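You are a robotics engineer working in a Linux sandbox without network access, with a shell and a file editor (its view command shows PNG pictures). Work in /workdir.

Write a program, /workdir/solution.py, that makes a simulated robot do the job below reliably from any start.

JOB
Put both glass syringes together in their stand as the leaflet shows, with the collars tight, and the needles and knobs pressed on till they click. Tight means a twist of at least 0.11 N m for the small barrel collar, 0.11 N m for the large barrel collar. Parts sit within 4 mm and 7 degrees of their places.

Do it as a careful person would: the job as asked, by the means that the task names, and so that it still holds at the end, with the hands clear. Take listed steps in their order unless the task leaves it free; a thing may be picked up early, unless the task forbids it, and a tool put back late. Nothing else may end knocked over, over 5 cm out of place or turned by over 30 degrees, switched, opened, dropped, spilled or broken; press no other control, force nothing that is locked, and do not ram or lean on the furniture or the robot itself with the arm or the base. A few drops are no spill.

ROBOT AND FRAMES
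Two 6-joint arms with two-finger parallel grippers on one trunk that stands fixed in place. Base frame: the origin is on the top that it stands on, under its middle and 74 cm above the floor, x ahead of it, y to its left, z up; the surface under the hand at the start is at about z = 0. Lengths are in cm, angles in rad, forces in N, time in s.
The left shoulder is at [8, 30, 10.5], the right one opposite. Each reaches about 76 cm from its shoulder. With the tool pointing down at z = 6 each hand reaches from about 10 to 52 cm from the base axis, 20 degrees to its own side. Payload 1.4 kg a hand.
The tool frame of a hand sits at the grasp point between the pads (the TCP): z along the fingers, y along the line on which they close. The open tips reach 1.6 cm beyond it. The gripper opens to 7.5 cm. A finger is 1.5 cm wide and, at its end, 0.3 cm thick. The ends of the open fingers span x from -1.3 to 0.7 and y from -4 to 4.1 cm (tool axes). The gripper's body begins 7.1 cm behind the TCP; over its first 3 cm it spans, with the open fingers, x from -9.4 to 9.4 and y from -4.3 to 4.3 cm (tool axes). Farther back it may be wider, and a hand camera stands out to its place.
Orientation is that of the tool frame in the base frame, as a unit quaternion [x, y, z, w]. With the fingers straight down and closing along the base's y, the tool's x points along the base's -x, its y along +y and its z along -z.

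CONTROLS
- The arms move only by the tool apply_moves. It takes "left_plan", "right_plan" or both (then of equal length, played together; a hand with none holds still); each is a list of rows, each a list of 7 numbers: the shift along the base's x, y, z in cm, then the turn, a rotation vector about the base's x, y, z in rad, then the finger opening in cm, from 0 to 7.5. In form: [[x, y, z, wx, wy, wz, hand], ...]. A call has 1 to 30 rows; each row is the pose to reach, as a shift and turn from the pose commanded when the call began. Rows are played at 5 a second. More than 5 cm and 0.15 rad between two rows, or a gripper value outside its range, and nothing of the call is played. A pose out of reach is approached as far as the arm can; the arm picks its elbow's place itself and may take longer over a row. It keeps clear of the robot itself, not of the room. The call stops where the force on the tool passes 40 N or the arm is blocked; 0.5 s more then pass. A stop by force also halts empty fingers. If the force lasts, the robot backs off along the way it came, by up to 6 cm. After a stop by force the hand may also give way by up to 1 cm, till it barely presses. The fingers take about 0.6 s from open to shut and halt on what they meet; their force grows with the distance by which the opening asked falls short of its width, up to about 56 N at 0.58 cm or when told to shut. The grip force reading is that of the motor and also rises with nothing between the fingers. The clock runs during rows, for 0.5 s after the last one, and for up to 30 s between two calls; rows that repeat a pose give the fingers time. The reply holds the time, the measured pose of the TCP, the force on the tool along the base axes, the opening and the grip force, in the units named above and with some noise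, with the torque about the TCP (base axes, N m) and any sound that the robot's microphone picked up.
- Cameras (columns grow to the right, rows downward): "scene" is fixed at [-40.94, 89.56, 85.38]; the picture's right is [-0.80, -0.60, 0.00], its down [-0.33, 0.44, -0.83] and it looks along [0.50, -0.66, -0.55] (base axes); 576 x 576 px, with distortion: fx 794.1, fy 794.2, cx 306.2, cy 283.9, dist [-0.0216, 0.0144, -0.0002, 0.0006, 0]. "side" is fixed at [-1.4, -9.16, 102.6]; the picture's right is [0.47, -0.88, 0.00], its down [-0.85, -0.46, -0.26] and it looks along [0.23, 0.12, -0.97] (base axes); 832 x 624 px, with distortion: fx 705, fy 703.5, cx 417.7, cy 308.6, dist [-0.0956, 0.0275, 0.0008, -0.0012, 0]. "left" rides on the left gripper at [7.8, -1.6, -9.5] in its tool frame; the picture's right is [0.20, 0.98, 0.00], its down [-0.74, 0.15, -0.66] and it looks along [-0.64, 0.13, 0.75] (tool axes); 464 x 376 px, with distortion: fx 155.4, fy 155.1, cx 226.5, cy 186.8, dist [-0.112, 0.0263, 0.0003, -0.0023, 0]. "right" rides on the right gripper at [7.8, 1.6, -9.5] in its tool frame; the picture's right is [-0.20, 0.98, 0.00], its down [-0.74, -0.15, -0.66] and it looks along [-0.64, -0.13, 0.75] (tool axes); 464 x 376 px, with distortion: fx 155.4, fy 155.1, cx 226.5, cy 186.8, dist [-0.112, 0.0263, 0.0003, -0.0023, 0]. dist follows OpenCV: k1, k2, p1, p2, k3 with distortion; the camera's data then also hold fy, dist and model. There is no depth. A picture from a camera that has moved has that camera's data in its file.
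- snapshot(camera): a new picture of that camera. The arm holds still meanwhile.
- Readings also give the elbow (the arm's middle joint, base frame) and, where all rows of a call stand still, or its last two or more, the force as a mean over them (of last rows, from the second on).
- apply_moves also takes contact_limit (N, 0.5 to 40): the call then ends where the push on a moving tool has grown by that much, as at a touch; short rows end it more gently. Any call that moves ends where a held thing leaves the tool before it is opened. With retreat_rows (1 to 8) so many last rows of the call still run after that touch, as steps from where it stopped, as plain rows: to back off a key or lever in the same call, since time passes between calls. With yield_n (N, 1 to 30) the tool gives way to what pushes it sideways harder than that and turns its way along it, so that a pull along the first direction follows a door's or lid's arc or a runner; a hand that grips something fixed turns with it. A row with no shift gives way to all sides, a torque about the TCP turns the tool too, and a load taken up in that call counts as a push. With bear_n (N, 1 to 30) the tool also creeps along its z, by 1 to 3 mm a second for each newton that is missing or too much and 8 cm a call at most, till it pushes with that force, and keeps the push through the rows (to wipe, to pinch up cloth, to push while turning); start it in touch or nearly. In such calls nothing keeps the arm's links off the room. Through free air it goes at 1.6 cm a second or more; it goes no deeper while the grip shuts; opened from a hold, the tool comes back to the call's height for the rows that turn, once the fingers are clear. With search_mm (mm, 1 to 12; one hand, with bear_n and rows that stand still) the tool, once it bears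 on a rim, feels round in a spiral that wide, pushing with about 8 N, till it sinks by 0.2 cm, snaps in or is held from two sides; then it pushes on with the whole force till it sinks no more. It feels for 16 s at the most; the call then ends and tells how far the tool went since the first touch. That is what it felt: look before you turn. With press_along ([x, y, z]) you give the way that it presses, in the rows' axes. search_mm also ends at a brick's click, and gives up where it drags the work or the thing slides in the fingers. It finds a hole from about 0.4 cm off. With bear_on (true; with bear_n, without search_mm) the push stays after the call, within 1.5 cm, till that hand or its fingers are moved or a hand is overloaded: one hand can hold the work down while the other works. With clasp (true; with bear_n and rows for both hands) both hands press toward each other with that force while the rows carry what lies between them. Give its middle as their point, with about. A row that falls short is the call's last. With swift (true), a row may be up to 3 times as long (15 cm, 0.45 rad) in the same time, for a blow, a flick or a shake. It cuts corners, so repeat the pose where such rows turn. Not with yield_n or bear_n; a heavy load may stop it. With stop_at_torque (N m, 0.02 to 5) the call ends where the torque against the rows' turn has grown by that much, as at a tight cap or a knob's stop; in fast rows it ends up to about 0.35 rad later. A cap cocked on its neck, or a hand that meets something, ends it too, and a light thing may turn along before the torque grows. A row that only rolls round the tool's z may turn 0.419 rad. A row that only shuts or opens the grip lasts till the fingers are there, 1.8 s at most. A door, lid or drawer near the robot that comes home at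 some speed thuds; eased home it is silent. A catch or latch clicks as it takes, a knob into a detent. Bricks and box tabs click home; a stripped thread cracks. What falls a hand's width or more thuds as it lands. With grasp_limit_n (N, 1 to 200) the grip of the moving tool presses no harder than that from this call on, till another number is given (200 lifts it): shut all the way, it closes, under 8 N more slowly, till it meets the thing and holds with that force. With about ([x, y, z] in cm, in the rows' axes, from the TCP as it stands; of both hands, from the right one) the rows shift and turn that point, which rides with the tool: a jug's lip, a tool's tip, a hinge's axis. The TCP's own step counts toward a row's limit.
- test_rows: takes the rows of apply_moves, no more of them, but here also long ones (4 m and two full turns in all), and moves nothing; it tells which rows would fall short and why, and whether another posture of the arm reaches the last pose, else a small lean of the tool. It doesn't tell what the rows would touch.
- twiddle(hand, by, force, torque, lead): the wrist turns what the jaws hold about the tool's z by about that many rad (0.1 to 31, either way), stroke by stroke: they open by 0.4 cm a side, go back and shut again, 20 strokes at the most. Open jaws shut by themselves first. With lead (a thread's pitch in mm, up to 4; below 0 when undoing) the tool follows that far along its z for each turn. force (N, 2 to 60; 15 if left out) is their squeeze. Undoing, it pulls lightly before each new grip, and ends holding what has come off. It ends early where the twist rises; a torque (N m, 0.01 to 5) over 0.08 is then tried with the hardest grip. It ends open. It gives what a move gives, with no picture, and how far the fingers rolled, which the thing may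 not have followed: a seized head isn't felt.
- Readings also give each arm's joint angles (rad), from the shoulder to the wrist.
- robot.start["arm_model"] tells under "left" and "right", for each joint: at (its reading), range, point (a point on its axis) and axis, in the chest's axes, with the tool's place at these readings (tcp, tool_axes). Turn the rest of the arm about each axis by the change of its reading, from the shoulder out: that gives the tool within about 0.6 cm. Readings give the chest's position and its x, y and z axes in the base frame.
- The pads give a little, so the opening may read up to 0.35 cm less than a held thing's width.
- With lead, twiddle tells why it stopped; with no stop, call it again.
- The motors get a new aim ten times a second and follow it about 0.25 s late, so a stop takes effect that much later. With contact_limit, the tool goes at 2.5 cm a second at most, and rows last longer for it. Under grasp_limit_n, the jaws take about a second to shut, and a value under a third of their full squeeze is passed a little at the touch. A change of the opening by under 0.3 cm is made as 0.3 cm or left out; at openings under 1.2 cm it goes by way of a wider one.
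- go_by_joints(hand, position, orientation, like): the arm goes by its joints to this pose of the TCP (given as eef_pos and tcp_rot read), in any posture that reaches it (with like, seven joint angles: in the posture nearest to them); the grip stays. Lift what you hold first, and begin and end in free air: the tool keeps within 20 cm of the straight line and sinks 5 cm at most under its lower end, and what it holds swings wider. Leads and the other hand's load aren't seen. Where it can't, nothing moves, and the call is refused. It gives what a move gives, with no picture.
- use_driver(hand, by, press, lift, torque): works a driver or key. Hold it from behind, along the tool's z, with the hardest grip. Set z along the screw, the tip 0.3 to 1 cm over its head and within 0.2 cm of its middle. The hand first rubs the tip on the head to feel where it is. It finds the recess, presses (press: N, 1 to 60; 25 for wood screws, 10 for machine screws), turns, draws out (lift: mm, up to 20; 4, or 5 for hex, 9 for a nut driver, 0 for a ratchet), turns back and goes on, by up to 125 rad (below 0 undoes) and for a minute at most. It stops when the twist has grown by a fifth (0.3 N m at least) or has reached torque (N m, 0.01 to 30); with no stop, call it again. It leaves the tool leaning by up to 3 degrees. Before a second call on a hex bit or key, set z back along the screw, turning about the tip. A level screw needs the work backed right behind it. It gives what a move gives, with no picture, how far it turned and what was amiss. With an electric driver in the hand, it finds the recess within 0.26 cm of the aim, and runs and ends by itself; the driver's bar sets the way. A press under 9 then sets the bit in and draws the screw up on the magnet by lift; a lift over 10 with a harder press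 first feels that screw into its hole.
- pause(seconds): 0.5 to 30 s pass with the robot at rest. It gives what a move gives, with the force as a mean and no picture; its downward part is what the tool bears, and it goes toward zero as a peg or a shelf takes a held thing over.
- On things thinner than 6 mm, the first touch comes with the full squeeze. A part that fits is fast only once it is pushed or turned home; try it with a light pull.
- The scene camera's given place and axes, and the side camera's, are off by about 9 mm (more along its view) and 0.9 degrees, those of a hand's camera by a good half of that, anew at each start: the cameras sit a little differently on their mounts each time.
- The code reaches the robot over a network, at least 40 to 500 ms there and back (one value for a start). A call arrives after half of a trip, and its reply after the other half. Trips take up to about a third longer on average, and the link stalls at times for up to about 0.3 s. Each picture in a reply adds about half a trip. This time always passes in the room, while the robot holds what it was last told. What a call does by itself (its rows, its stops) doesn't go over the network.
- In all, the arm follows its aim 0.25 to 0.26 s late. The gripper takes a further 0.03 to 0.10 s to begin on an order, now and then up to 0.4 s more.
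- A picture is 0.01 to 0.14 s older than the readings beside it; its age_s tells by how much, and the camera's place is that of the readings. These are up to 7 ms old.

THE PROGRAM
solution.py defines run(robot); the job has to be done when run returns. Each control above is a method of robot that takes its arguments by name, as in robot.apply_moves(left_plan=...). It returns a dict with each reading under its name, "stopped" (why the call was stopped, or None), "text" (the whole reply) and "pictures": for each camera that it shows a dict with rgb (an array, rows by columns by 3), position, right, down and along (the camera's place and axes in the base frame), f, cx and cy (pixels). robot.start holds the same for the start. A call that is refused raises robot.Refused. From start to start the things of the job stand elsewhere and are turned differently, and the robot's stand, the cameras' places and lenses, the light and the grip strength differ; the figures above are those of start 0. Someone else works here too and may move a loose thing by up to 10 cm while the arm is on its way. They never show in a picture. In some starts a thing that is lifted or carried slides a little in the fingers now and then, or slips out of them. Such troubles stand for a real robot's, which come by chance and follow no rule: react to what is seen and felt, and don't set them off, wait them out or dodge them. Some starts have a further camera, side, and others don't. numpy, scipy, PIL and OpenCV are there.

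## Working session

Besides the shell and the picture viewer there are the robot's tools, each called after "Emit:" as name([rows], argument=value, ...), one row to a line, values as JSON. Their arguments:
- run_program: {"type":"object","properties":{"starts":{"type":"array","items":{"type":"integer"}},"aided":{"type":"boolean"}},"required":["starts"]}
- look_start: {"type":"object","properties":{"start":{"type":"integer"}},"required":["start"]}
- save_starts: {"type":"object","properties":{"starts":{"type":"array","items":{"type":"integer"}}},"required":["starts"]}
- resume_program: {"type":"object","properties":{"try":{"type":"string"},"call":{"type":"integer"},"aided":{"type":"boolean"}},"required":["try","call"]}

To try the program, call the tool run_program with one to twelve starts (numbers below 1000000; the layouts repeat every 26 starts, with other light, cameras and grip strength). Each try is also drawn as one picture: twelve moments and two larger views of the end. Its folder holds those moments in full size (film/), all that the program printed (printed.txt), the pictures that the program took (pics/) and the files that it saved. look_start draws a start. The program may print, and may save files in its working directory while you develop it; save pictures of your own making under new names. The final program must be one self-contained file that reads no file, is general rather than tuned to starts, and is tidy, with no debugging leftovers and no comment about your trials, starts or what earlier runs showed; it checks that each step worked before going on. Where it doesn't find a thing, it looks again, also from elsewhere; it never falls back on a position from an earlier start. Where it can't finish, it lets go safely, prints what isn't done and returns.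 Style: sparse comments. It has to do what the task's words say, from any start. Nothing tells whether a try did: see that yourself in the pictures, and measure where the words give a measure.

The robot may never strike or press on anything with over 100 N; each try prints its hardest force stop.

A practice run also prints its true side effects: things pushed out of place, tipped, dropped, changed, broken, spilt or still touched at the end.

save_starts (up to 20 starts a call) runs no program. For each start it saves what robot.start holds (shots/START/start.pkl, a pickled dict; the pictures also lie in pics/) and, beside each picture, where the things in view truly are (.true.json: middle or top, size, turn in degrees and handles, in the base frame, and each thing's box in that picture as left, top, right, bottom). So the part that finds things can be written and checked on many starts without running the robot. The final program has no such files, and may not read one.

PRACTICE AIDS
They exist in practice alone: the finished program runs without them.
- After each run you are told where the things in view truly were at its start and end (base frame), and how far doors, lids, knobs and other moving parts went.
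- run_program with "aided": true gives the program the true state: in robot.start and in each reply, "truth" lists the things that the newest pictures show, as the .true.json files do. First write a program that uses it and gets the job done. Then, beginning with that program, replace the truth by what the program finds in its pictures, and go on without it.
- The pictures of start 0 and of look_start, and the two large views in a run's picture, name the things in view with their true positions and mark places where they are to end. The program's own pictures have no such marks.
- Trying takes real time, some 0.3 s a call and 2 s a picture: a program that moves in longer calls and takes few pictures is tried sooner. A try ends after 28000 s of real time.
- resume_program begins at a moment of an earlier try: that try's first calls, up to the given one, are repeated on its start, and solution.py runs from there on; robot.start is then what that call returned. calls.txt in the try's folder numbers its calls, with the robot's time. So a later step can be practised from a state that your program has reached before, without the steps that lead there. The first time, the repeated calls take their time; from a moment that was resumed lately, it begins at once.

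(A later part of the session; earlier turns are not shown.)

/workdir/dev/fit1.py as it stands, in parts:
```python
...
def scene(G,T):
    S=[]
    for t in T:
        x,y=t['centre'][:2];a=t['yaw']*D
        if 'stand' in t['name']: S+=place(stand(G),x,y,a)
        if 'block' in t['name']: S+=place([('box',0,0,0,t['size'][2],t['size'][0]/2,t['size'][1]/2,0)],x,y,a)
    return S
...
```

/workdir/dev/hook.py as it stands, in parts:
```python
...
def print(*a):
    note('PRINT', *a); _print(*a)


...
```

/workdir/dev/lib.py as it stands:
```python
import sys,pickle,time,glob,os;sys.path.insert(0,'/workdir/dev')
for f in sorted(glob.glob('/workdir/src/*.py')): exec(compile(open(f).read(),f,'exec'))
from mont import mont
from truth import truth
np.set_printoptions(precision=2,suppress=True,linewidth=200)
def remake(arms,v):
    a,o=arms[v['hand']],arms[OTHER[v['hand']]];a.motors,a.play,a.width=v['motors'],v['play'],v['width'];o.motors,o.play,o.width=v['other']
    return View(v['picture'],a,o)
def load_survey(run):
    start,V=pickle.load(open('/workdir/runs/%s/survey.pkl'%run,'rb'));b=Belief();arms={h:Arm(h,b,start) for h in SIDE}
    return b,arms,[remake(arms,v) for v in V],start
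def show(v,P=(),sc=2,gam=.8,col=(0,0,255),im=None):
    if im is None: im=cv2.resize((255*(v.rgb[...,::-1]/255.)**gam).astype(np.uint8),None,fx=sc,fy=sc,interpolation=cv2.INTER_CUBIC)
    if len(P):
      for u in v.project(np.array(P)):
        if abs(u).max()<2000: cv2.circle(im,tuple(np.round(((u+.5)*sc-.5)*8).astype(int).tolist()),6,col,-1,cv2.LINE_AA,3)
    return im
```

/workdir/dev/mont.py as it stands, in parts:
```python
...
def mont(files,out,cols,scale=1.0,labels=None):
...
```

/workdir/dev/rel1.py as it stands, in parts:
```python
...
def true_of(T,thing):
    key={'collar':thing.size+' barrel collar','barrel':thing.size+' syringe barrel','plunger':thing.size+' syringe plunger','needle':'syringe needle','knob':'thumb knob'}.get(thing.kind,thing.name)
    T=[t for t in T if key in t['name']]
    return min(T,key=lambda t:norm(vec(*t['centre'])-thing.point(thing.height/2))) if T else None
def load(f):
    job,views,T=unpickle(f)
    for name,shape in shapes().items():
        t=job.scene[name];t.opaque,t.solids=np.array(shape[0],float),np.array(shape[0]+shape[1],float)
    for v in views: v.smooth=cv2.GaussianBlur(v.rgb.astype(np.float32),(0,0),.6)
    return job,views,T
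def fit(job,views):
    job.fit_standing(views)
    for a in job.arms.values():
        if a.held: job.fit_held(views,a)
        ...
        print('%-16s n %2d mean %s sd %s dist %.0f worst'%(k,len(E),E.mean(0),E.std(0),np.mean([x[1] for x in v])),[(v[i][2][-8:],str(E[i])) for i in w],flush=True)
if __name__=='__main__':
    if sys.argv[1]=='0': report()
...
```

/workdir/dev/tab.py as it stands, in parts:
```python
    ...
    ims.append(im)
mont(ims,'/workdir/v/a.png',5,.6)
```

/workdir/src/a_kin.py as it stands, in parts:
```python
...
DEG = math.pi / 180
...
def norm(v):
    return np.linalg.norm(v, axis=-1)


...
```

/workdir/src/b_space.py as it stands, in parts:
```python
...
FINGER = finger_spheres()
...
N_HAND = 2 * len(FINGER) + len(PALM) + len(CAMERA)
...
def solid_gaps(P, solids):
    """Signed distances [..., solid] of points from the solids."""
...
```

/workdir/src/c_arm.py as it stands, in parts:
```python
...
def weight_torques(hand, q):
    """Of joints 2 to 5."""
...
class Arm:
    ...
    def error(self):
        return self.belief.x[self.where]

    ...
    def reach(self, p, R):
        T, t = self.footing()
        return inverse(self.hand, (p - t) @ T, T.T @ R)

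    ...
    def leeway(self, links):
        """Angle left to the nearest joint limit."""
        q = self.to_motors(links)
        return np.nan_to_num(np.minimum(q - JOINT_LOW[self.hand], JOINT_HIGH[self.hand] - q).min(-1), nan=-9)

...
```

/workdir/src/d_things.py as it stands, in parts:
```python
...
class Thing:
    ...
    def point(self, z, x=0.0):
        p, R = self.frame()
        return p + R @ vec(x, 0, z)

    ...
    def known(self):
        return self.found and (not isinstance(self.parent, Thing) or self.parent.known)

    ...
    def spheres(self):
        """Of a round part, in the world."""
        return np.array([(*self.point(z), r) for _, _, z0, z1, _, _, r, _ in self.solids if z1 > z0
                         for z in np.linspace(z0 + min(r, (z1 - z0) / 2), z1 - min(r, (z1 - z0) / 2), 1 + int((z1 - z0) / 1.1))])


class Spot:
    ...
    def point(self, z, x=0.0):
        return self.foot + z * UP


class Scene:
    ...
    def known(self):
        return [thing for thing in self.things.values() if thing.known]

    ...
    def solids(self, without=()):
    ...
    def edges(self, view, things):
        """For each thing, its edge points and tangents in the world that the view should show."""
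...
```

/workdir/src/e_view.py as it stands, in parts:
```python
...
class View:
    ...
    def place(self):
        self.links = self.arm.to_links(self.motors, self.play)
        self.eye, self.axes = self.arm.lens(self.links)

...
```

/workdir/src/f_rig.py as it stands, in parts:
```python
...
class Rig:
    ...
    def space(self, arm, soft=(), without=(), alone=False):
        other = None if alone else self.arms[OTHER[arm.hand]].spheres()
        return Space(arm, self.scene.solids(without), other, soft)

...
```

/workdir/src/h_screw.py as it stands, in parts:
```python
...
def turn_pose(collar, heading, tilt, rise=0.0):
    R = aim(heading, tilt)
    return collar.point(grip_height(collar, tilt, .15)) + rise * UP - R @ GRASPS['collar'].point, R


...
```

```bash
cd /workdir/runs && grep -n -B14 -A4 "PRINT" 029_start52/log.txt | sed -n 1,45p | cut -c1-250; echo ------; grep -n -B9 -A3 "PRINT" 029_start62/log.txt | cut -c1-260
```

```text
211-[526 669s]    width 2.67
212-[527 675s]    stroke 297.73 0.05 0.00 [-1.9  0.7  0.4] [-0.7 -0.8  0.2] [-147.00 8.00 16.00]
213-[532 682s]    glide miss [ 0.03  0.05 -0.04] [-0.14  0.16 -0.05] lag 0.06
214-[534 684s]    width 2.67
215-[535 691s]    stroke 372.33 0.03 0.00 [-1.1  0.4  0.3] [-0.2 -0.7  1.7] [-147.00 -66.00 16.00]
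216-[541 698s]    glide miss [-0.02  0.   -0.08] [ 0.12  0.06 -0.25] lag 0.16
217-[543 700s]    width 2.70
218-[544 709s]    stroke 447.04 0.04 0.00 [-1.3  0.5  0.8] [ 0.5 -0.5  1.2] [-147.00 -140.00 16.00]
219-[548 715s]    glide miss [ 0.02 -0.05 -0.02] [-0.15 -0.09  0.09] lag -0.01
220-[550 717s]    width 2.67
221-[551 725s]    stroke 521.98 0.04 -0.04 [ 0.6 -0.4 -0.3] [ 0.   0.5 -0.8] [-147.00 145.00 15.90]
222-[559 734s]    glide miss [ 0.13 -0.36  0.11] [-0.84 -0.21  0.34] lag -0.54
223-[560 738s]    !! stopped in row 1 (left hand): the held thing left the tool; the commanded pose is now the measured one None
224-[561 738s]    width 0.26
225:[561 738s] PRINT tighten collar (small): the fingers did not close on the small collar
226-[566 745s] plan screwing right 9.63 92.00 105.00 [ 35.  337.5 262.5]
227-[570 752s]    see right ssta 0.63/378 [-0.4 0.2 0. ] | sbar 0.56/50 [-0.4 0.2 0.1] | splu 0.57/23 [-0.4 0.1 -0. ] | snee 0.55/52 [-0.4 0.2 0.1] | scol 0.59/36 [-0.4 0.2 0.2] | lbar 0.53/54 [-0.4 0.2 0.1] | lplu 0.61/29 [-0.4 0.2 0. ] | lnee 0.63/
228-[572 754s]    see right ssta 0.60/424 [-0.4 0.2 0. ] | sbar 0.65/60 [-0.3 0.1 0.1] | splu 0.56/23 [-0.3 0.1 -0. ] | snee 0.54/68 [-0.3 0.2 0.1] | scol 0.73/42 [-0.3 0.2 0.2] | lbar 0.52/60 [-0.4 0.1 0.1] | lplu 0.67/29 [-0.3 0.1 0. ] | lnee 0.49/
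229-[576 757s]    glide miss [-0.01 -0.03 -0.09] [ 0.25 -0.13 -0.17] lag 0.09
--
359-[841 1160s]      press 3: 1.41 (1; 0.22; 0.6)
360-[842 1161s]      press 6: 1.42 (5; 0.16; 0.1)
361-[843 1162s]      press 9: 1.42 (10; 0.12; 0.3)
362-[844 1163s]      press 12: 1.51 (12; 0.07; 0.5)
363-[845 1164s]      press 15: 1.63 (14; 0.11; 0.4)
364-[846 1165s]      press 18: 1.62 (16; 0.19; 0.4)
365-[847 1166s]      press 21: 1.65 (18; 0.20; 0.5)
366-[848 1167s]    SLIP? small knob rel [ 0.77 -0.55 -0.07] [ 0.82 -0.7   0.19] tilt 97 centre [16.70 12.60 19.70] width 2.29
367-[848 1167s]      press 24: 1.91 (22; 0.15; 0.3)
368-[849 1168s]      press 12: 1.65 (12; 0.38; 1.2)
369-[850 1170s]      press 0: 1.50 (0; 0.43; 1.7)
370-[856 1174s]    held [-5.28 -9.26 -11.43 -17.69 -21.39 -14.29]
371-[856 1174s]    see right sbar 0.45/30 [-0.2 0.1 0.1]t176 | splu 0.57/30 [-0.2 0. -0. ]t4 | scol 0.51/37 [-0.2 -0.  0.1]t176 | skno 0.33/20 [-0.3 0.2 -1.2]t97 | lbar 0.71/30 [-0.3 0.1 0.1] | lplu 0.60/32 [-0.3 0.1 -0. ] | lcol 0.56/35 [-0.3 0.1 0.
372-[856 1174s]    see left sbar 0.46/20 [-0.2 0.1 0.1]t176 | splu 0.49/32 [-0.2 0. -0. ]t4 | scol 0.46/58 [-0.2 -0.  0.1]t176 | skno 0.45/26 [-0.3 0.2 -1.2]t97 | lbar 0.55/23 [-0.3 0.1 0.1] | lplu 0.50/41 [-0.3 0.1 -0. ] | lcol 0.69/77 [-0.3 0.1 0. 
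373:[856 1174s] PRINT fit knob (small): the small knob did not click on to the small plunger
374-[858 1176s] plan small knob left 2.39 [[26.59 -60.00]]
375-[860 1178s]    held [-3.34 -3.64 -6.99 -5.04 -5.76 -4.39]
376-[860 1178s]    see left sbar 0.58/12 [-0.2 0.1 0.1]t176 | splu 0.52/28 [-0.2 -0. -0. ]t4 | scol 0.53/55 [-0.2 -0.  0.1]t176 | skno 0.38/26 [-0.3 0.2 -1.3]t99 | lbar 0.61/14 [-0.3 0.1 0.1] | lplu 0.59/36 [-0.3 0.1 -0. ] | lcol 0.75/68 [-0.3 0.1 0.
377-[862 1178s]    held [-6.08 -9.19 -12.28 -12.53 -25.15 -13.20]
--
402-[910 1221s]      press 4: 2.73 (2; 0.40; 0.8)
403-[911 1222s]      press 0: 2.56 (2; 0.38; 1.8)
404-[917 1226s]    held [-2.38 -13.71 -9.12 -16.55 -18.47 -13.44]
405-[917 1226s]    see right sbar 0.40/30 [-0.2 0.1 0.1]t176 | splu 0.47/22 [-0.2 -0. -0. ]t4 | scol 0.51/37 [-0.1 -0.  0. ]t176 | skno 0.42/20 [-0.4 0.3 -1.5]t139 | lbar 0.68/30 [-0.3 0.1 0.1] | lplu 0.57/32 [-0.3 0.1 -0. ] | lcol 0.65/35 [-0.3 0.1 
406-[917 1226s]    see left ssta 0.68/288 [-0.3 0.2 0. ] | sbar 0.42/20 [-0.2 0.1 0.1]t176 | splu 0.60/24 [-0.2 -0. -0. ]t4 | snee 0.08/9 [-0.4 0.6 -0. ]t176 | scol 0.42/59 [-0.1 -0.  0. ]t176 | skno 0.49/26 [-0.4 0.3 -1.5]t139 | lbar 0.49/36 [-0.3 0
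------
210-[516 693s]    lower
211-[519 696s]    lower 0.46/0.25(2;0.15) 0.48/0.46(4;0.11) 0.50/0.69(4;0.10)
212-[524 700s]    see left sbar 0.59/32 [0.7 -0.  0. ] | splu 0.58/32 [0.7 -0.  0. ] | snee 0.31/10 [0.6 -0.1 -0. ] | scol 0.67/65 [0.7 0. -0.1] | lbar 0.63/82 [0.6 0. 0.1] | lplu 0.56/38 [0.6 -0. -0.1]
213-[524 700s] === DONE place collar (small)
214-[524 700s] plan large collar left 2.50 [[27.00 -52.50] [27.00 -30.00]]
215-[528 710s]    see left ssta 0.55/57 [0.6 0. 0. ] | pblo 0.77/124 [0.5 -0.1 0. ] | lcol 0.68/72 [0.5 -0.1 -0. ]
216-[530 712s]    see left ssta 0.51/25 [0.6 0.1 0. ] | pblo 0.78/110 [0.5 -0.1 0. ] | lcol 0.71/85 [0.6 -0.1 -0. ]
217-[539 721s]    glide miss [ 0.07  0.16 -0.  ] [0.18 0.1  0.14] lag 0.09
218-[541 725s]    width 3.07
219:[542 728s] PRINT place collar (large): the left hand fell short
220-[542 728s] plan large collar left 2.67 [[27.03 -30.00]]
221-[544 731s]    held [6.23 3.92 -11.47 -6.84 -9.70 0.29]
222-[544 731s]    see left sbar 0.65/24 [0.7 0.1 0. ] | splu 0.51/30 [0.7 0. 0. ] | scol 0.73/56 [0.7 0.1 -0.1] | lbar 0.54/93 [0.6 0.1 0.1] | lplu 0.57/40 [0.6 0. -0.1] | lcol 0.66/48 [0.8 0. 0.1]t179
--
232-[572 761s]    see left sbar 0.68/26 [0.7 0.1 0. ] | splu 0.51/30 [0.7 0. 0. ] | scol 0.73/59 [0.7 0.1 -0.1] | lbar 0.56/36 [0.6 -0.  0.1] | lplu 0.50/38 [0.7 -0.1 -0.1] | lcol 0.64/69 [0.7 -0. -0.1]
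233-[572 761s] === DONE place collar (large)
234-[572 761s] plan screwing right 7.72 92.00 45.00 [ 43.  330.  292.5]
235-[575 768s]    see right ssta 0.65/469 [0.8 -0.  0. ] | sbar 0.47/55 [0.8 -0.  0. ] | splu 0.59/23 [0.8 -0.  0. ] | snee 0.42/59 [0.8 -0.1 -0.1] | scol 0.72/38 [0.8 -0. -0.1] | lbar 0.49/77 [0.8 -0.1 0.1] | lplu 0.65/20 [0.8 -0.1 -0.1] | lnee 0.43/66 [0.8 -
236-[577 770s]    see right ssta 0.67/524 [0.7 0. 0. ] | sbar 0.43/60 [0.8 0. 0. ] | splu 0.71/21 [0.8 -0.  0. ] | snee 0.40/71 [0.8 -0.1 -0.1] | scol 0.72/33 [0.8 0. -0. ] | lbar 0.46/45 [0.7 -0.  0.1] | lplu 0.52/20 [0.8 -0.1 -0.1] | lnee 0.42/62 [0.7 -0.  0
237-[581 774s]    glide miss [ 0.02 -0.02 -0.08] [ 0.04 -0.18  0.05] lag -0.02
238-[583 778s]    width 1.89
239-[586 781s]    see left ssta 0.73/73 [0.7 0. 0. ] | sbar 0.70/20 [0.8 0. 0. ] | splu 0.73/23 [0.8 0. 0. ] | scol 0.63/70 [0.8 0. -0.1] | lcol 0.40/14 [0.7 -0. -0. ]
240-[588 784s]    see left ssta 0.68/123 [0.7 0. 0. ] | sbar 0.65/26 [0.8 0. 0.1] | splu 0.84/25 [0.8 -0.  0. ] | snee 0.31/19 [0.9 -0.1 -0.1] | scol 0.64/77 [0.8 0. -0. ]
241:[594 790s] PRINT tighten collar (small): the left hand met something
242-[598 796s] plan screwing right 7.72 92.00 45.00 [ 43.  330.  292.5]
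243-[602 802s]    see right ssta 0.69/475 [0.7 0. 0. ] | sbar 0.60/55 [0.8 0. 0.1] | splu 0.68/23 [0.8 -0.  0. ] | snee 0.45/61 [0.8 -0.1 -0.1] | scol 0.78/40 [0.8 -0. -0.1] | lbar 0.41/76 [0.7 -0.1 0.1] | lplu 0.69/20 [0.7 -0.1 -0. ] | lnee 0.40/65 [0.7 -0.1 
244-[604 804s]    see right ssta 0.68/464 [0.7 -0.  0. ] | sbar 0.56/61 [0.8 0. 0.1] | splu 0.66/23 [0.8 -0.  0. ] | snee 0.40/70 [0.8 -0.1 -0.1] | scol 0.77/44 [0.8 -0. -0. ] | lbar 0.45/64 [0.7 -0.1 0.1] | lplu 0.57/20 [0.7 -0.1 -0. ] | lnee 0.39/55 [0.7 -0.
245-[608 808s]    glide miss [-0.02  0.04 -0.03] [ 0.12 -0.18  0.27] lag -0.04
246-[610 812s]    width 1.89
247-[613 816s]    see left ssta 0.69/80 [0.7 -0.  0. ] | sbar 0.60/22 [0.8 0. 0.1] | splu 0.73/24 [0.7 -0.  0. ] | snee 0.24/11 [0.8 -0.1 -0.1] | scol 0.64/69 [0.8 -0. -0. ] | lcol 0.46/14 [0.7 -0. -0. ]
248-[615 818s]    see left ssta 0.71/115 [0.7 -0.  0. ] | sbar 0.62/30 [0.7 0. 0.1] | splu 0.83/25 [0.7 -0.  0. ] | snee 0.26/18 [0.8 -0.1 -0.1] | scol 0.64/77 [0.7 -0. -0.1]
249:[623 826s] PRINT tighten collar (small): the left hand met something
250-[627 832s] plan screwing right 7.73 92.00 45.00 [ 43.  330.  292.5]
251-[631 838s]    see right ssta 0.68/471 [0.7 -0.  0. ] | sbar 0.57/55 [0.8 0. 0.1] | splu 0.70/23 [0.7 -0.  0. ] | snee 0.47/61 [0.8 -0.1 -0.1] | scol 0.75/39 [0.8 -0. -0.1] | lbar 0.47/76 [0.7 -0.  0.1] | lplu 0.69/20 [0.7 -0.1 -0. ] | lnee 0.40/66 [0.7 -0.
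252-[633 840s]    see right ssta 0.70/484 [0.7 0. 0. ] | sbar 0.49/60 [0.8 0. 0.1] | splu 0.65/23 [0.8 -0.  0. ] | snee 0.42/70 [0.8 -0.1 -0.1] | scol 0.76/44 [0.8 0. -0.1] | lbar 0.51/60 [0.7 -0.  0.1] | lplu 0.56/20 [0.8 -0.1 -0. ] | lnee 0.40/57 [0.8 -0.  0
--
419-[991 1458s]      press 12: 0.72 (10; 0.10; 0.2)
420-[992 1460s]      press 15: 0.72 (15; 0.11; 0.1)
421-[993 1461s]      press 18: 0.86 (18; 0.12; 0.3)
422-[994 1462s]    !! None snap
423-[994 1462s]      press 21: 1.08 (20; 0.09; 0.2)
424-[995 1465s]      press 10: 0.86 (12; 0.11; 1.2)
425-[996 1468s]      press 0: 0.96 (2; 0.17; 0.5)
426-[1000 1471s]    see right sbar 0.62/26 [0.7 0. 0.1] | splu 0.67/18 [0.6 -0. -0. ] | scol 0.66/42 [0.7 -0.  0. ] | skno 0.64/40 [0.6 -0. -0. ] | lbar 0.50/42 [0.6 -0.  0.1] | lplu 0.55/29 [0.6 -0.1 -0. ] | lcol 0.56/66 [0.6 -0.  0.1] | lkno 0.67/61 [0.6 -0.
427-[1000 1471s] === DONE fit knob (large)
428:[1000 1471s] PRINT done 15 [fit knob (large)] calls 1000 real 2332
```

```bash
cd /workdir/runs && grep -n -B8 -A5 "PRINT" 029_start76/log.txt | cut -c1-260; echo -----;  grep -n -B8 -A12 "PRINT" 029_start53/log.txt | cut -c1-260
```

```text
198-[508 681s] === DONE place collar (large)
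199-[508 681s] plan screwing right 9.46 92.00 60.00 [ 43.  345.  277.5]
200-[511 688s]    see right ssta 0.71/437 [-0.1 0.2 0. ] | sbar 0.70/58 [-0.2 0.2 0. ] | splu 0.79/23 [-0.2 0.2 -0.1] | snee 0.47/59 [-0.2 0.2 0. ] | scol 0.81/40 [-0.1 0.2 -0.1] | lbar 0.64/88 [-0.1 0.2 0. ] | lplu 0.76/20 [-0.1 0.2 0. ] | lnee 0.67/50 [-0.2 
201-[513 690s]    see right ssta 0.69/536 [-0.1 0.2 0. ] | bblo 0.78/77 [-0.3 0.2 0. ] | sbar 0.67/60 [-0.1 0.2 0. ] | splu 0.77/21 [-0.1 0.2 -0.1] | snee 0.45/70 [-0.2 0.2 0. ] | scol 0.78/44 [-0.1 0.2 -0.1] | lbar 0.71/91 [-0.1 0.2 0. ] | lplu 0.77/18 [-0.1 
202-[518 695s]    glide miss [-0.01  0.01 -0.07] [ 0.    0.12 -0.13] lag 0.24
203-[520 698s]    width 1.88
204-[523 702s]    see left ssta 0.59/110 [-0.2 0.2 0. ] | sbar 0.54/14 [-0.2 0.2 0. ] | splu 0.49/20 [-0.2 0.2 -0.1] | scol 0.61/63 [-0.2 0.2 -0. ] | lplu 0.46/16 [-0.2 0.1 -0. ] | lcol 0.53/18 [-0.2 0.1 -0.1]
205-[525 705s]    see left ssta 0.61/157 [-0.2 0.2 0. ] | bblo 0.77/9 [-0.3 0.2 0. ] | sbar 0.54/21 [-0.2 0.2 0. ] | splu 0.69/22 [-0.2 0.2 -0.1] | scol 0.56/69 [-0.2 0.2 -0.1] | lbar 0.51/15 [-0.2 0.1 0. ] | lplu 0.46/39 [-0.2 0.1 -0. ] | lcol 0.46/107 [-0.2 
206:[533 713s] PRINT tighten collar (small): the left hand met something
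207-[537 718s] plan screwing right 9.49 92.00 60.00 [ 43.  345.  277.5]
208-[541 725s]    see right ssta 0.71/456 [-0.1 0.2 0. ] | sbar 0.66/57 [-0.2 0.2 0. ] | splu 0.80/23 [-0.2 0.2 -0.1] | snee 0.50/59 [-0.2 0.2 0. ] | scol 0.80/38 [-0.1 0.2 -0. ] | lbar 0.65/88 [-0.2 0.1 0. ] | lplu 0.72/20 [-0.1 0.1 -0. ] | lnee 0.64/54 [-0.2
209-[543 727s]    see right ssta 0.72/515 [-0.2 0.2 0. ] | sbar 0.67/62 [-0.2 0.2 0. ] | splu 0.82/22 [-0.2 0.2 -0.1] | snee 0.50/70 [-0.2 0.2 0. ] | scol 0.78/36 [-0.1 0.2 -0. ] | lbar 0.68/92 [-0.2 0.1 0. ] | lplu 0.64/20 [-0.1 0.1 -0. ] | lnee 0.46/61 [-0.2
210-[548 733s]    glide miss [-0.01  0.03  0.09] [-0.12  0.12  0.1 ] lag 0.22
211-[550 737s]    width 1.88
--
261-[652 942s]    see right ssta 0.72/383 [-0.2 0.2 0. ] | sbar 0.73/40 [-0.2 0.2 0.1] | splu 0.80/23 [-0.2 0.2 -0.1] | snee 0.47/48 [-0.2 0.2 0. ] | scol 0.75/32 [-0.1 0.2 0.1] | lbar 0.65/71 [-0.2 0.2 0. ] | lplu 0.76/27 [-0.1 0.2 -0. ] | lnee 0.58/58 [-0.2 
262-[654 944s]    see right ssta 0.69/456 [-0.1 0.3 0. ] | sbar 0.72/43 [-0.1 0.3 0.1] | splu 0.79/21 [-0.1 0.3 -0.1] | snee 0.49/51 [-0.2 0.2 0. ] | scol 0.76/36 [-0.1 0.3 0.1] | lbar 0.66/77 [-0.2 0.2 0. ] | lplu 0.59/27 [-0.1 0.2 -0. ] | lnee 0.60/70 [-0.2 
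263-[658 948s]    glide miss [-0.03  0.03  0.08] [-0.16  0.32 -0.15] lag -0.05
264-[660 952s]    width 2.26
265-[663 957s]    see left scol 0.47/38 [-0.1 0.2 0.1] | lbar 0.58/31 [-0.1 0.2 0. ] | lplu 0.36/26 [-0.1 0.1 -0. ] | lcol 0.55/66 [-0.3 0.1 -0.1]
266-[665 958s] astray: stand 0
267-[665 958s] astray: stand 1
268-[665 958s]    see left 
269:[665 958s] PRINT tighten collar (large): the large collar is not where it was
270-[669 966s] looking for [stand]
271-[683 1000s]    try stand [39.06  2.58  0.  ] 0.91 0.67 4
272-[683 1000s] plan screwing right 10.02 92.00 82.50 [ 35.  352.5 277.5]
273-[686 1009s]    see right ssta 0.73/382 [-0.1 0.2 0. ] | sbar 0.70/42 [-0.1 0.2 0.1] | splu 0.80/23 [-0.1 0.2 -0.1] | snee 0.47/48 [-0.1 0.2 0. ] | scol 0.64/32 [-0.1 0.2 0. ] | lbar 0.69/73 [-0.1 0.2 0. ] | lplu 0.74/29 [-0.1 0.1 -0. ] | lnee 0.69/52 [-0.2
274-[688 1011s]    see right ssta 0.69/457 [-0.1 0.2 0. ] | sbar 0.67/44 [-0.1 0.2 0.1] | splu 0.80/21 [-0.1 0.2 -0.1] | snee 0.54/51 [-0.1 0.2 0. ] | scol 0.77/32 [-0.  0.2 0. ] | lbar 0.62/77 [-0.1 0.1 0. ] | lplu 0.78/25 [-0.1 0.1 -0. ] | lnee 0.58/70 [-0.2
--
365-[870 1330s]      press 15: 0.65 (11; 0.08; 0.1)
366-[871 1331s]      press 18: 0.63 (18; 0.10; 0.3)
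367-[872 1332s]    !! None snap
368-[872 1332s]      press 21: 0.74 (19; 0.05; 0.7)
369-[873 1334s]      press 10: 0.76 (12; 0.04; 0.5)
370-[874 1336s]      press 0: 0.85 (5; 0.12; 0.4)
371-[878 1340s]    see left splu 0.43/16 [-0.1 0.2 -0.1] | scol 0.56/41 [-0.  0.2 0. ] | skno 0.70/38 [-0.  0.2 -0.1] | lbar 0.40/34 [-0.2 0.1 0.1] | lplu 0.45/26 [-0.2 0.1 -0. ] | lcol 0.57/63 [-0.2 0.1 0. ] | lkno 0.72/54 [-0.2 0.1 -0.1]
372-[878 1340s] === DONE fit knob (large)
373:[878 1340s] PRINT done 15 [fit knob (large)] calls 878 real 2004
-----
33-[89 160s]    see right ssta 0.74/238 [0.6 0.3 0. ] | sbar 0.70/91 [0.6 0.3 0. ]
34-[89 160s] === DONE seat barrel (small)
35-[89 160s] plan large barrel right 2.98 [[30.00 37.50] [30.00 30.00]]
36-[93 168s] astray: stand 0
37-[93 168s] astray: barrel block 0
38-[93 168s] astray: barrel block 1
39-[93 168s] astray: stand 2
40-[93 168s]    see right 
41:[93 168s] PRINT seat barrel (large): the large barrel is not where it was
42-[93 168s] looking for [stand barrel block]
43-[107 198s]    try stand [ 37.8  -11.25   0.  ] 0.93 0.72 4
44-[107 198s]    try barrel block [44.25  8.77  0.  ] 0.89 0.80 4
45-[107 198s] plan large barrel right 2.98 [[30.00 37.50] [30.00 30.00]]
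46-[110 207s] astray: stand 0
47-[110 207s] astray: barrel block 0
48-[110 207s]    see right ssta 0.59/79 [0. 0.2 0. ] | bblo 0.81/213 [-0.6 0.7 0. ] | lbar 0.67/111 [-0.5 0.8 0. ]
49-[112 208s]    see right ssta 0.58/61 [0.1 0.3 0. ] | bblo 0.80/227 [-0.4 0.6 0. ] | lbar 0.70/115 [-0.2 0.7 0. ]
50-[116 213s]    glide miss [-0.04  0.01 -0.09] [ 0.04  0.16 -0.15] lag 0.06
51-[118 216s]    width 2.29
52-[126 226s]    held [8.54 11.92 -1.92 -9.19 -15.29 11.09]
53-[126 226s]    see right sbar 0.76/14 [0.3 0.2 0. ] | lbar 0.68/109 [0.7 0.3 -0. ]
--
339-[799 1176s]      press 9: 0.55 (8; 0.11; 0.4)
340-[800 1177s]      press 12: 0.50 (9; 0.10; 0.6)
341-[801 1178s]    !! None snap
342-[801 1178s]      press 15: 0.51 (15; 0.15; 0.5)
343-[802 1179s]      press 7: 0.71 (5; 0.04; 0.0)
344-[803 1181s]      press 0: 0.86 (3; 0.10; 0.1)
345-[807 1184s]    see right scol 0.75/32 [0.6 0.3 0. ] | skno 0.78/26 [0.6 0.2 -0.1] | lbar 0.74/30 [0.7 0.2 0.1] | lplu 0.63/26 [0.6 0.2 -0. ] | lcol 0.73/62 [0.7 0.2 0.1] | lkno 0.76/55 [0.6 0.2 -0.1]
346-[807 1184s] === DONE fit knob (large)
347:[807 1184s] PRINT done 15 [fit knob (large)] calls 807 real 1811
```

```bash
cd /workdir/dev && cat > t4.py <<'E'
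from rel1 import *
for f,size,first,tilt in [('029_start62/o0588','small',330,43),('029_start62/o0615','small',330,43),('029_start76/o0525','small',345,43)]:
    job,views,T=load('/workdir/runs/%s.pkl'%f);fit(job,views)
    L,Rr=job.arms['left'],job.arms['right'];c=job.scene[size+' collar']
    for rise in (2,1.2,.5,0):
        links=L.reach(*turn_pose(c,first*DEG,tilt*DEG,rise));S=L.spheres(links);O=Rr.spheres()
        d=norm(S[:,None,:3]-O[:,:3])-S[:,None,3]-O[:,3];i,j=np.unravel_index(d.argmin(),d.shape)
        G=solid_gaps(S[:,:3],job.space(L).solids)-S[:,3:];a,b=np.unravel_index(G.argmin(),G.shape)
        print(f,rise,'mutual %.2f'%d.min(),i,j,len(FINGER),N_HAND,'solid %.2f'%G.min(),a,job.space(L).solids[b][:4],'leeway %.2f'%L.leeway(links),links)
E
OMP_NUM_THREADS=1 python3 t4.py; sed -n 585,597p ../runs/029_start62/calls.txt | cut -c1-250; sed -n 553,562p ../runs/029_start52/calls.txt | cut -c1-250;  sed -n 538,544p ../runs/029_start62/calls.txt | cut -c1-250
```

```text
029_start62/o0588 2 mutual 0.65 63 27 37 102 solid 1.41 39 [37.56 20.72 15.51 16.81] leeway 0.73 [-0.2  -0.25  1.92  0.76 -0.22 -0.24]
029_start62/o0588 1.2 mutual 0.51 63 27 37 102 solid 0.90 39 [37.56 20.72 15.51 16.81] leeway 0.76 [-0.2  -0.26  1.96  0.73 -0.22 -0.24]
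029_start62/o0588 0.5 mutual 0.44 39 56 37 102 solid 0.80 39 [37.56 20.72 15.51 16.81] leeway 0.79 [-0.2  -0.26  1.99  0.7  -0.22 -0.24]
029_start62/o0588 0 mutual 0.17 39 52 37 102 solid 0.80 39 [37.56 20.72 15.51 16.81] leeway 0.81 [-0.2  -0.26  2.01  0.68 -0.22 -0.24]
029_start62/o0615 2 mutual 0.64 63 27 37 102 solid 1.41 2 [37.54 20.7  15.5  16.8 ] leeway 0.73 [-0.2  -0.25  1.92  0.76 -0.22 -0.24]
029_start62/o0615 1.2 mutual 0.49 63 27 37 102 solid 0.90 2 [37.54 20.7  15.5  16.8 ] leeway 0.76 [-0.2  -0.26  1.96  0.73 -0.22 -0.24]
029_start62/o0615 0.5 mutual 0.46 39 56 37 102 solid 0.80 2 [37.54 20.7  15.5  16.8 ] leeway 0.79 [-0.2  -0.26  1.99  0.7  -0.22 -0.24]
029_start62/o0615 0 mutual 0.21 39 52 37 102 solid 0.80 2 [37.54 20.7  15.5  16.8 ] leeway 0.81 [-0.2  -0.26  2.01  0.68 -0.22 -0.24]
029_start76/o0525 2 mutual 0.59 63 27 37 102 solid 1.41 2 [43.9   3.41 15.5  16.8 ] leeway 0.76 [-0.7   0.27  1.38  0.8   0.28  0.33]
029_start76/o0525 1.2 mutual 0.47 63 27 37 102 solid 0.90 2 [43.9   3.41 15.5  16.8 ] leeway 0.80 [-0.7   0.26  1.42  0.77  0.28  0.33]
029_start76/o0525 0.5 mutual 0.30 39 56 37 102 solid 0.80 2 [43.9   3.41 15.5  16.8 ] leeway 0.82 [-0.7   0.26  1.45  0.74  0.28  0.33]
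029_start76/o0525 0 mutual 0.07 39 52 37 102 solid 0.80 2 [43.9   3.41 15.5  16.8 ] leeway 0.85 [-0.7   0.26  1.47  0.72  0.29  0.33]
585 781.4 s apply_moves
586 781.7 s snapshot
587 783.6 s apply_moves
588 783.9 s snapshot
589 785.1 s apply_moves
590 786.1 s apply_moves
591 787.0 s apply_moves
592 788.0 s apply_moves
593 788.9 s apply_moves
594 790.0 s apply_moves
595 791.0 s apply_moves
596 792.9 s apply_moves
597 794.1 s apply_moves
553 729.6 s apply_moves
554 730.4 s apply_moves
555 731.2 s apply_moves
556 732.0 s apply_moves
557 732.8 s apply_moves
558 733.6 s apply_moves
559 734.4 s apply_moves
560 737.5 s apply_moves
561 738.2 s apply_moves
562 739.2 s apply_moves
538 720.3 s apply_moves
539 721.3 s apply_moves
540 723.7 s apply_moves
541 725.1 s apply_moves
542 727.5 s apply_moves
543 731.1 s apply_moves
544 731.4 s snapshot
```

```bash
cd /workdir/runs && for s in 53 54 57 58 61 62 69 72 73 76; do echo "== $s"; grep -B3 "DONE tighten" 029_start$s/log.txt | grep creep | cut -c1-100 | awk '{printf "%s %s %s %s %s %s %s | ", $4,$5,$6,$7,$8,$9,$10} END {print ""}'; grep "plan screwing" 029_start$s/log.txt | cut -c1-90; done
```

```text
== 53
720.13 0.13 0.19 -0.14 [-79.00 -25.00 15.90] | 721.51 0.28 0.34 -0.28 [-79.00 -27.00 15.90] | 722.53 0.31 0.41 -0.28 [-80.00 -27.00 15.90] | 721.67 0.17 0.21 -0.18 [-56.00 -41.00 17.10] | 722.48 0.29 0.34 -0.28 [-56.00 -41.00 17.10] | 723.66 0.31 0.42 -0.24 [-56.00 -41.00 17.10] | 
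[513 663s] plan screwing left 9.59 92.00 -82.50 [ 35.  427.5 352.5]
[616 870s] plan screwing left 10.02 92.00 -82.50 [ 35.  427.5 352.5]
== 54
724.11 0.21 0.27 -0.22 [-130.00 -44.00 15.90] | 725.11 0.28 0.35 -0.27 [-131.00 -45.00 15.90] | 726.27 0.31 0.38 -0.31 [-132.00 -46.00 15.90] | 721.99 0.15 0.21 -0.13 [-128.00 95.00 17.10] | 723.16 0.23 0.29 -0.20 [-128.00 94.00 17.10] | 724.27 0.34 0.39 -0.33 [-128.00 94.00 17.10] | 
[515 741s] plan screwing left 9.99 92.00 -52.50 [35.  97.5 22.5]
[621 981s] plan screwing left 10.25 84.00 -82.50 [ 35.  112.5  37.5]
== 57
692.67 0.18 0.23 -0.16 [-80.00 10.00 15.90] | 693.95 0.21 0.25 -0.20 [-81.00 9.00 15.90] | 695.53 0.26 0.31 -0.25 [-81.00 8.00 15.90] | 721.40 0.16 0.22 -0.14 [-96.00 16.00 17.10] | 722.83 0.18 0.24 -0.16 [-96.00 15.00 17.10] | 723.56 0.33 0.39 -0.31 [-97.00 14.00 17.10] | 
[529 618s] plan screwing left 10.00 92.00 -75.00 [43. 90. 15.]
[682 869s] plan screwing left 9.87 92.00 -97.50 [ 35.  427.5 352.5]
== 58
723.88 0.15 0.19 -0.16 [-116.00 -66.00 15.90] | 725.08 0.32 0.38 -0.32 [-116.00 -66.00 15.90] | 726.55 0.33 0.39 -0.33 [-116.00 -66.00 15.90] | 720.63 0.18 0.21 -0.15 [-123.00 -118.00 17.10] | 722.14 0.23 0.28 -0.18 [-123.00 -119.00 17.10] | 722.71 0.35 0.40 -0.30 [-123.00 -120.00 17.10] | 
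[498 771s] plan screwing right 5.89 92.00 45.00 [ 43. 330. 300.]
[705 1176s] plan screwing right 9.98 84.00 90.00 [ 35.  352.5 277.5]
== 61
729.72 0.20 0.22 -0.21 [-112.00 -57.00 15.90] | 731.06 0.21 0.28 -0.18 [-113.00 -58.00 15.90] | 732.28 0.24 0.34 -0.17 [-114.00 -59.00 15.90] | 721.78 0.11 0.18 -0.07 [-95.00 -11.00 17.10] | 723.39 0.23 0.28 -0.20 [-95.00 -12.00 17.10] | 723.83 0.30 0.36 -0.26 [-96.00 -13.00 17.10] | 
[518 744s] plan screwing right 8.23 92.00 60.00 [ 35.  345.  307.5]
[698 1074s] plan screwing right 9.76 84.00 97.50 [ 35. 360. 285.]
== 62
720.67 0.19 0.24 -0.17 [-122.00 -96.00 15.90] | 722.00 0.24 0.29 -0.22 [-124.00 -98.00 15.90] | 723.54 0.23 0.29 -0.21 [-125.00 -99.00 15.90] | 720.31 0.12 0.16 -0.13 [-112.00 -70.00 17.10] | 721.10 0.33 0.42 -0.28 [-113.00 -71.00 17.10] | 721.96 0.38 0.45 -0.35 [-113.00 -71.00 17.10] | 
[572 761s] plan screwing right 7.72 92.00 45.00 [ 43.  330.  292.5]
[598 796s] plan screwing right 7.72 92.00 45.00 [ 43.  330.  292.5]
[627 832s] plan screwing right 7.73 92.00 45.00 [ 43.  330.  292.5]
[796 1134s] plan screwing right 10.13 92.00 82.50 [ 35.  367.5 292.5]
== 69
721.14 0.13 0.18 -0.11 [-118.00 -62.00 15.90] | 722.45 0.21 0.26 -0.19 [-118.00 -64.00 15.90] | 723.31 0.32 0.37 -0.30 [-119.00 -64.00 15.90] | 721.29 0.17 0.26 -0.12 [-108.00 -159.00 17.10] | 722.32 0.24 0.32 -0.21 [-109.00 -160.00 17.10] | 723.57 0.28 0.33 -0.26 [-110.00 -161.00 17.10] | 
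[512 716s] plan screwing left 9.94 92.00 -75.00 [35.  82.5  7.5]
[617 929s] plan screwing left 9.39 84.00 -105.00 [35. 75.  0.]
== 72
720.12 0.12 0.18 -0.10 [-102.00 -123.00 15.90] | 721.43 0.22 0.28 -0.20 [-103.00 -125.00 15.90] | 722.18 0.32 0.40 -0.28 [-104.00 -125.00 15.90] | 721.17 0.18 0.23 -0.18 [-81.00 -32.00 17.10] | 722.36 0.27 0.38 -0.20 [-82.00 -32.00 17.10] | 723.41 0.27 0.34 -0.23 [-82.00 -33.00 17.10] | 
[504 770s] plan screwing left 9.24 92.00 -112.50 [ 35. 420. 345.]
[604 993s] plan screwing left 10.15 92.00 -75.00 [35. 75.  0.]
== 73
719.97 0.13 0.18 -0.12 [-120.00 -90.00 15.90] | 721.03 0.33 0.36 -0.34 [-120.00 -91.00 15.90] | 722.37 0.36 0.42 -0.33 [-121.00 -92.00 15.90] | 719.61 0.16 0.20 -0.14 [-90.00 0.00 17.10] | 721.55 0.20 0.24 -0.17 [-90.00 -2.00 17.10] | 721.98 0.30 0.37 -0.25 [-90.00 -2.00 17.10] | 
[491 705s] plan screwing right 10.14 92.00 67.50 [ 35.  352.5 277.5]
[587 910s] plan screwing right 9.87 84.00 105.00 [ 35.  367.5 292.5]
== 76
719.72 0.12 0.19 -0.07 [-94.00 -90.00 15.90] | 720.33 0.28 0.33 -0.26 [-94.00 -91.00 15.90] | 721.64 0.29 0.35 -0.27 [-94.00 -91.00 15.90] | 722.42 0.19 0.25 -0.17 [-102.00 -55.00 17.10] | 723.53 0.23 0.29 -0.20 [-102.00 -55.00 17.10] | 725.07 0.23 0.29 -0.20 [-102.00 -55.00 17.10] | 
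[508 681s] plan screwing right 9.46 92.00 60.00 [ 43.  345.  277.5]
[537 718s] plan screwing right 9.49 92.00 60.00 [ 43.  345.  277.5]
[649 938s] plan screwing right 10.02 92.00 82.50 [ 35.  352.5 277.5]
[683 1000s] plan screwing right 10.02 92.00 82.50 [ 35.  352.5 277.5]
```

```bash
cd /workdir/dev && cat > t5.py <<'E'
from rel1 import *
def full(job,v,sc=2):
    v.place();im=show(v,[],sc,.6)
    for P,_ in job.scene.edges(v,[t for t in job.scene.known() if t.kind!='leaflet']): show(v,P,sc,im=im)
    im[cv2.resize((v.depth<500).astype(np.uint8),None,fx=sc,fy=sc,interpolation=cv2.INTER_NEAREST)>0,1]//=2
    return np.ascontiguousarray(im[::-1,::-1])
if __name__=='__main__':
    out=[]
    for f in ['029_start76/o0665','029_start53/o0093']:
        job,views,T=load('/workdir/runs/%s.pkl'%f);out.append(full(job,views[0]))
    mont(out,'/workdir/v/a.png',2)
E
OMP_NUM_THREADS=1 python3 t5.py
```

```text
(no output)
```

View /workdir/v/a.png

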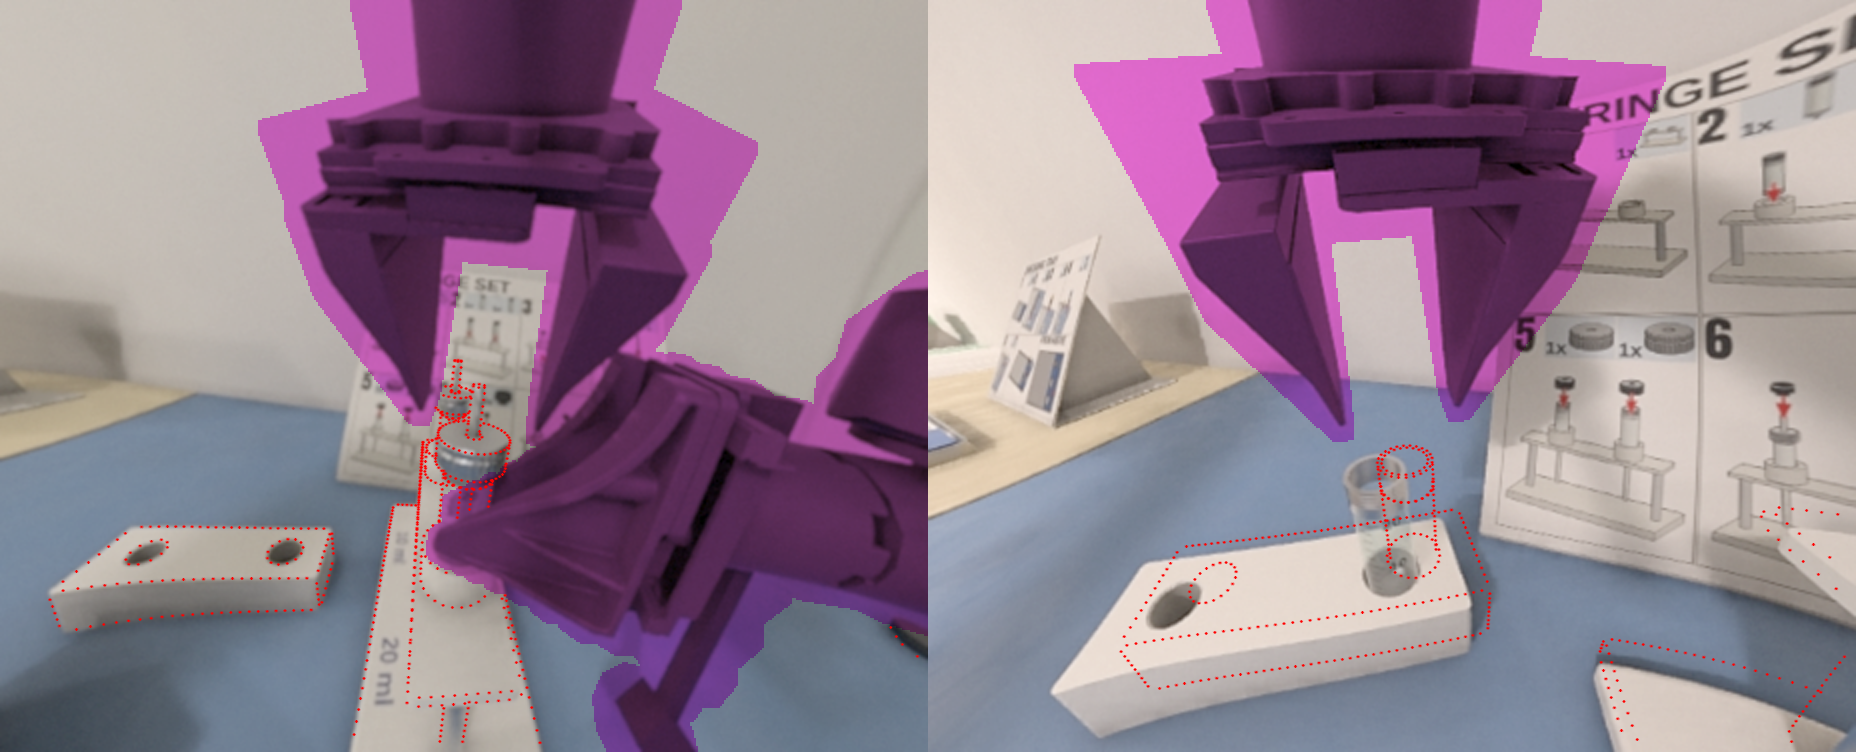

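```bash
cd /workdir/dev && cat > t6.py <<'E'
from rel1 import *
for n in (89,93,110,112):
    job,views,T=load('/workdir/runs/029_start53/o%04d.pkl'%n);v=views[0];a=v.arm
    print(n,'motors',a.motors,'view',v.motors-a.motors,'err',a.error[:6]/DEG,a.error[6:9],'sd',np.sqrt(np.diag(job.belief.P)[a.where][:6])/DEG)
    print('   flex',a.error[11:16]/DEG,'tq',weight_torques(a.hand,a.links),'cam',a.error[16:19],a.error[19:]/DEG)
    for name in ('stand','barrel block'):
        t=job.scene[name];k=true_of(T,t);print('   ',name,t.point(0),t.yaw/DEG,k and (k['centre'],k['yaw']))
E
OMP_NUM_THREADS=1 python3 t6.py; sed -n 1,33p ../runs/029_start53/log.txt | cut -c1-200
```

```text
89 motors [0.47 0.18 1.43 0.96 0.02 0.06] view [-0.    0.01 -0.01  0.01 -0.    0.  ] err [ 0.41  0.48 -0.23 -4.35  0.91 -1.83] [-0.92 -0.43  0.11] sd [0.33 0.19 0.39 0.3  0.07 0.16]
   flex [ 0.04  0.06  0.31  0.6  -0.12] tq [ 7.12  5.6   0.86 -0.02] cam [-0.48 -0.21  0.6 ] [0.29 0.71 0.11]
    stand [ 37.71 -11.2    0.  ] -167.8584751913778 ([37.1, -11.5, 5.9], -168.0)
    barrel block [44.08  8.87  0.  ] -55.900382273945304 ([43.7, 8.4, 1.7], -56.0)
93 motors [ 0.69  0.93  0.49  1.27 -0.02 -0.01] view [ 0.    0.02 -0.04  0.02 -0.   -0.  ] err [ 0.41  0.48 -0.23 -4.35  0.91 -1.83] [-0.92 -0.43  0.1 ] sd [0.33 0.19 0.39 0.3  0.07 0.16]
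   flex [ 0.04  0.06  0.3   0.6  -0.12] tq [11.62  5.2   0.7   0.  ] cam [-0.48 -0.21  0.6 ] [0.29 0.71 0.11]
    stand [ 37.68 -11.18   0.  ] -167.8851090207963 ([37.1, -11.5, 5.9], -168.0)
    barrel block [44.08  8.86  0.  ] -55.879635578618995 ([43.7, 8.4, 1.7], -56.0)
110 motors [ 0.68  0.86  0.61  1.2  -0.03 -0.01] view [ 0.    0.02 -0.03  0.02 -0.   -0.  ] err [ 0.41  0.51 -0.21 -4.43  0.88 -1.86] [-0.89 -0.44  0.16] sd [0.31 0.17 0.36 0.27 0.06 0.16]
   flex [ 0.04  0.06  0.29  0.67 -0.13] tq [11.4   5.31  0.72  0.  ] cam [-0.48 -0.21  0.59] [0.27 0.74 0.09]
    stand [ 37.82 -11.26   0.  ] -167.90219741284758 ([37.1, -11.5, 5.9], -168.0)
    barrel block [44.25  8.77  0.  ] -55.48772706750038 ([43.7, 8.4, 1.7], -56.0)
112 motors [ 0.71  0.85  0.7   1.14 -0.03 -0.03] view [ 0.    0.01 -0.02  0.01  0.    0.  ] err [ 0.4   0.52 -0.31 -4.33  0.88 -1.85] [-0.89 -0.43  0.11] sd [0.31 0.17 0.36 0.27 0.06 0.16]
   flex [ 0.04  0.06  0.3   0.68 -0.13] tq [11.41  5.38  0.7   0.  ] cam [-0.48 -0.21  0.59] [0.27 0.73 0.09]
    stand [ 37.12 -11.31   0.  ] -165.70056041528943 ([37.1, -11.5, 5.9], -168.0)
    barrel block [43.12  9.15  0.  ] -54.941067526066014 ([43.7, 8.4, 1.7], -56.0)
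[45 89s]    try stand [ 37.71 -11.16   0.  ] 0.89 0.71 5
[45 89s]    try plunger block [ 39.99 -41.23   0.  ] 0.95 0.79 5
[45 89s]    try plunger block [44.    8.82  0.  ] 0.71 0.45 5
[45 89s]    try barrel block [44.16  8.8   0.  ] 0.86 0.82 5
[45 89s]    try needle block [15.57  5.26  0.  ] 0.65 0.67 5
[45 89s]    try large collar [ 40.   -25.74   0.  ] 0.96 0.79 5
[45 89s]    try large collar [ 26.24 -28.4    0.  ] 0.85 0.58 5
[45 89s]    try large collar [ -3.24 -31.72   0.  ] 0.64 0.33 1
[45 89s]    try small collar [ 26.21 -28.24   0.  ] 0.95 0.76 5
[45 89s]    try small collar [ -3.78 -32.38   0.  ] 0.62 0.12 1
[45 89s]    try small collar [ -3.87 -49.7    0.  ] 0.61 0.16 1
[45 89s]    try small knob [ 32.72 -43.11   0.  ] 0.95 0.73 5
[45 89s]    try small knob [ 21.01 -45.37   0.  ] 0.91 0.74 4
[45 89s]    try large knob [ 32.71 -43.1    0.  ] 0.95 0.73 5
[45 89s] ends of barrel block 241.94
[45 89s] ends of plunger block -46.05
[45 89s] ends of stand -22.39
[45 89s] === DONE survey
[45 89s] plan small barrel right 2.73 [[36.00 52.50] [36.00 30.00]]
[48 112s]    see right bblo 0.80/234 [0.4 0.4 0. ] | sbar 0.73/93 [0.5 0.5 0. ] | lbar 0.66/104 [0.5 0.4 0. ]
[50 114s]    see right bblo 0.80/248 [0.4 0.4 0. ] | sbar 0.73/99 [0.5 0.5 -0. ] | lbar 0.64/111 [0.5 0.5 -0. ]
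[53 118s]    glide miss [-0.06  0.01 -0.04] [ 0.25  0.16 -0.22] lag -0.26
[55 122s]    width 1.90
[63 131s]    held [17.96 15.28 13.07 -1.23 -0.32 14.40]
[63 131s]    see right ssta 0.71/238 [0.6 0.3 0. ] | sbar 0.71/92 [0.8 0.4 0.1]t179
[66 137s]    held [14.60 12.23 9.70 -27.68 -28.76 10.80]
[66 137s]    see left ssta 0.70/425 [0.6 0.3 0. ] | sbar 0.59/50 [0.7 0.4 0.1]t179 | lbar 0.52/19 [0.4 0.4 0. ]
[66 137s]    see right ssta 0.76/238 [0.6 0.3 0. ] | sbar 0.65/94 [0.7 0.4 0.1]t179
[73 145s]    glide miss [ 0.01  0.01 -0.13] [-0.04  0.08 -0.03] lag 0.39
[78 149s]    lower -0.18/-0.00(-2;0.04) 0.09/-0.07(2;0.02) 0.19/0.03(2;0.06) 0.39/0.04(1;0.12) 0.73/-0.10(0;0.07)
[81 152s]    lower 1.24/-0.01(3;0.07) 1.80/-0.07(1;0.05) 1.97/-0.04(0;0.05)
[84 155s]    lower 2.03/0.19(1;0.09) 2.12/0.34(3;0.05) 2.10/0.60(0;0.06)
[89 160s]    see right ssta 0.74/238 [0.6 0.3 0. ] | sbar 0.70/91 [0.6 0.3 0. ]
```

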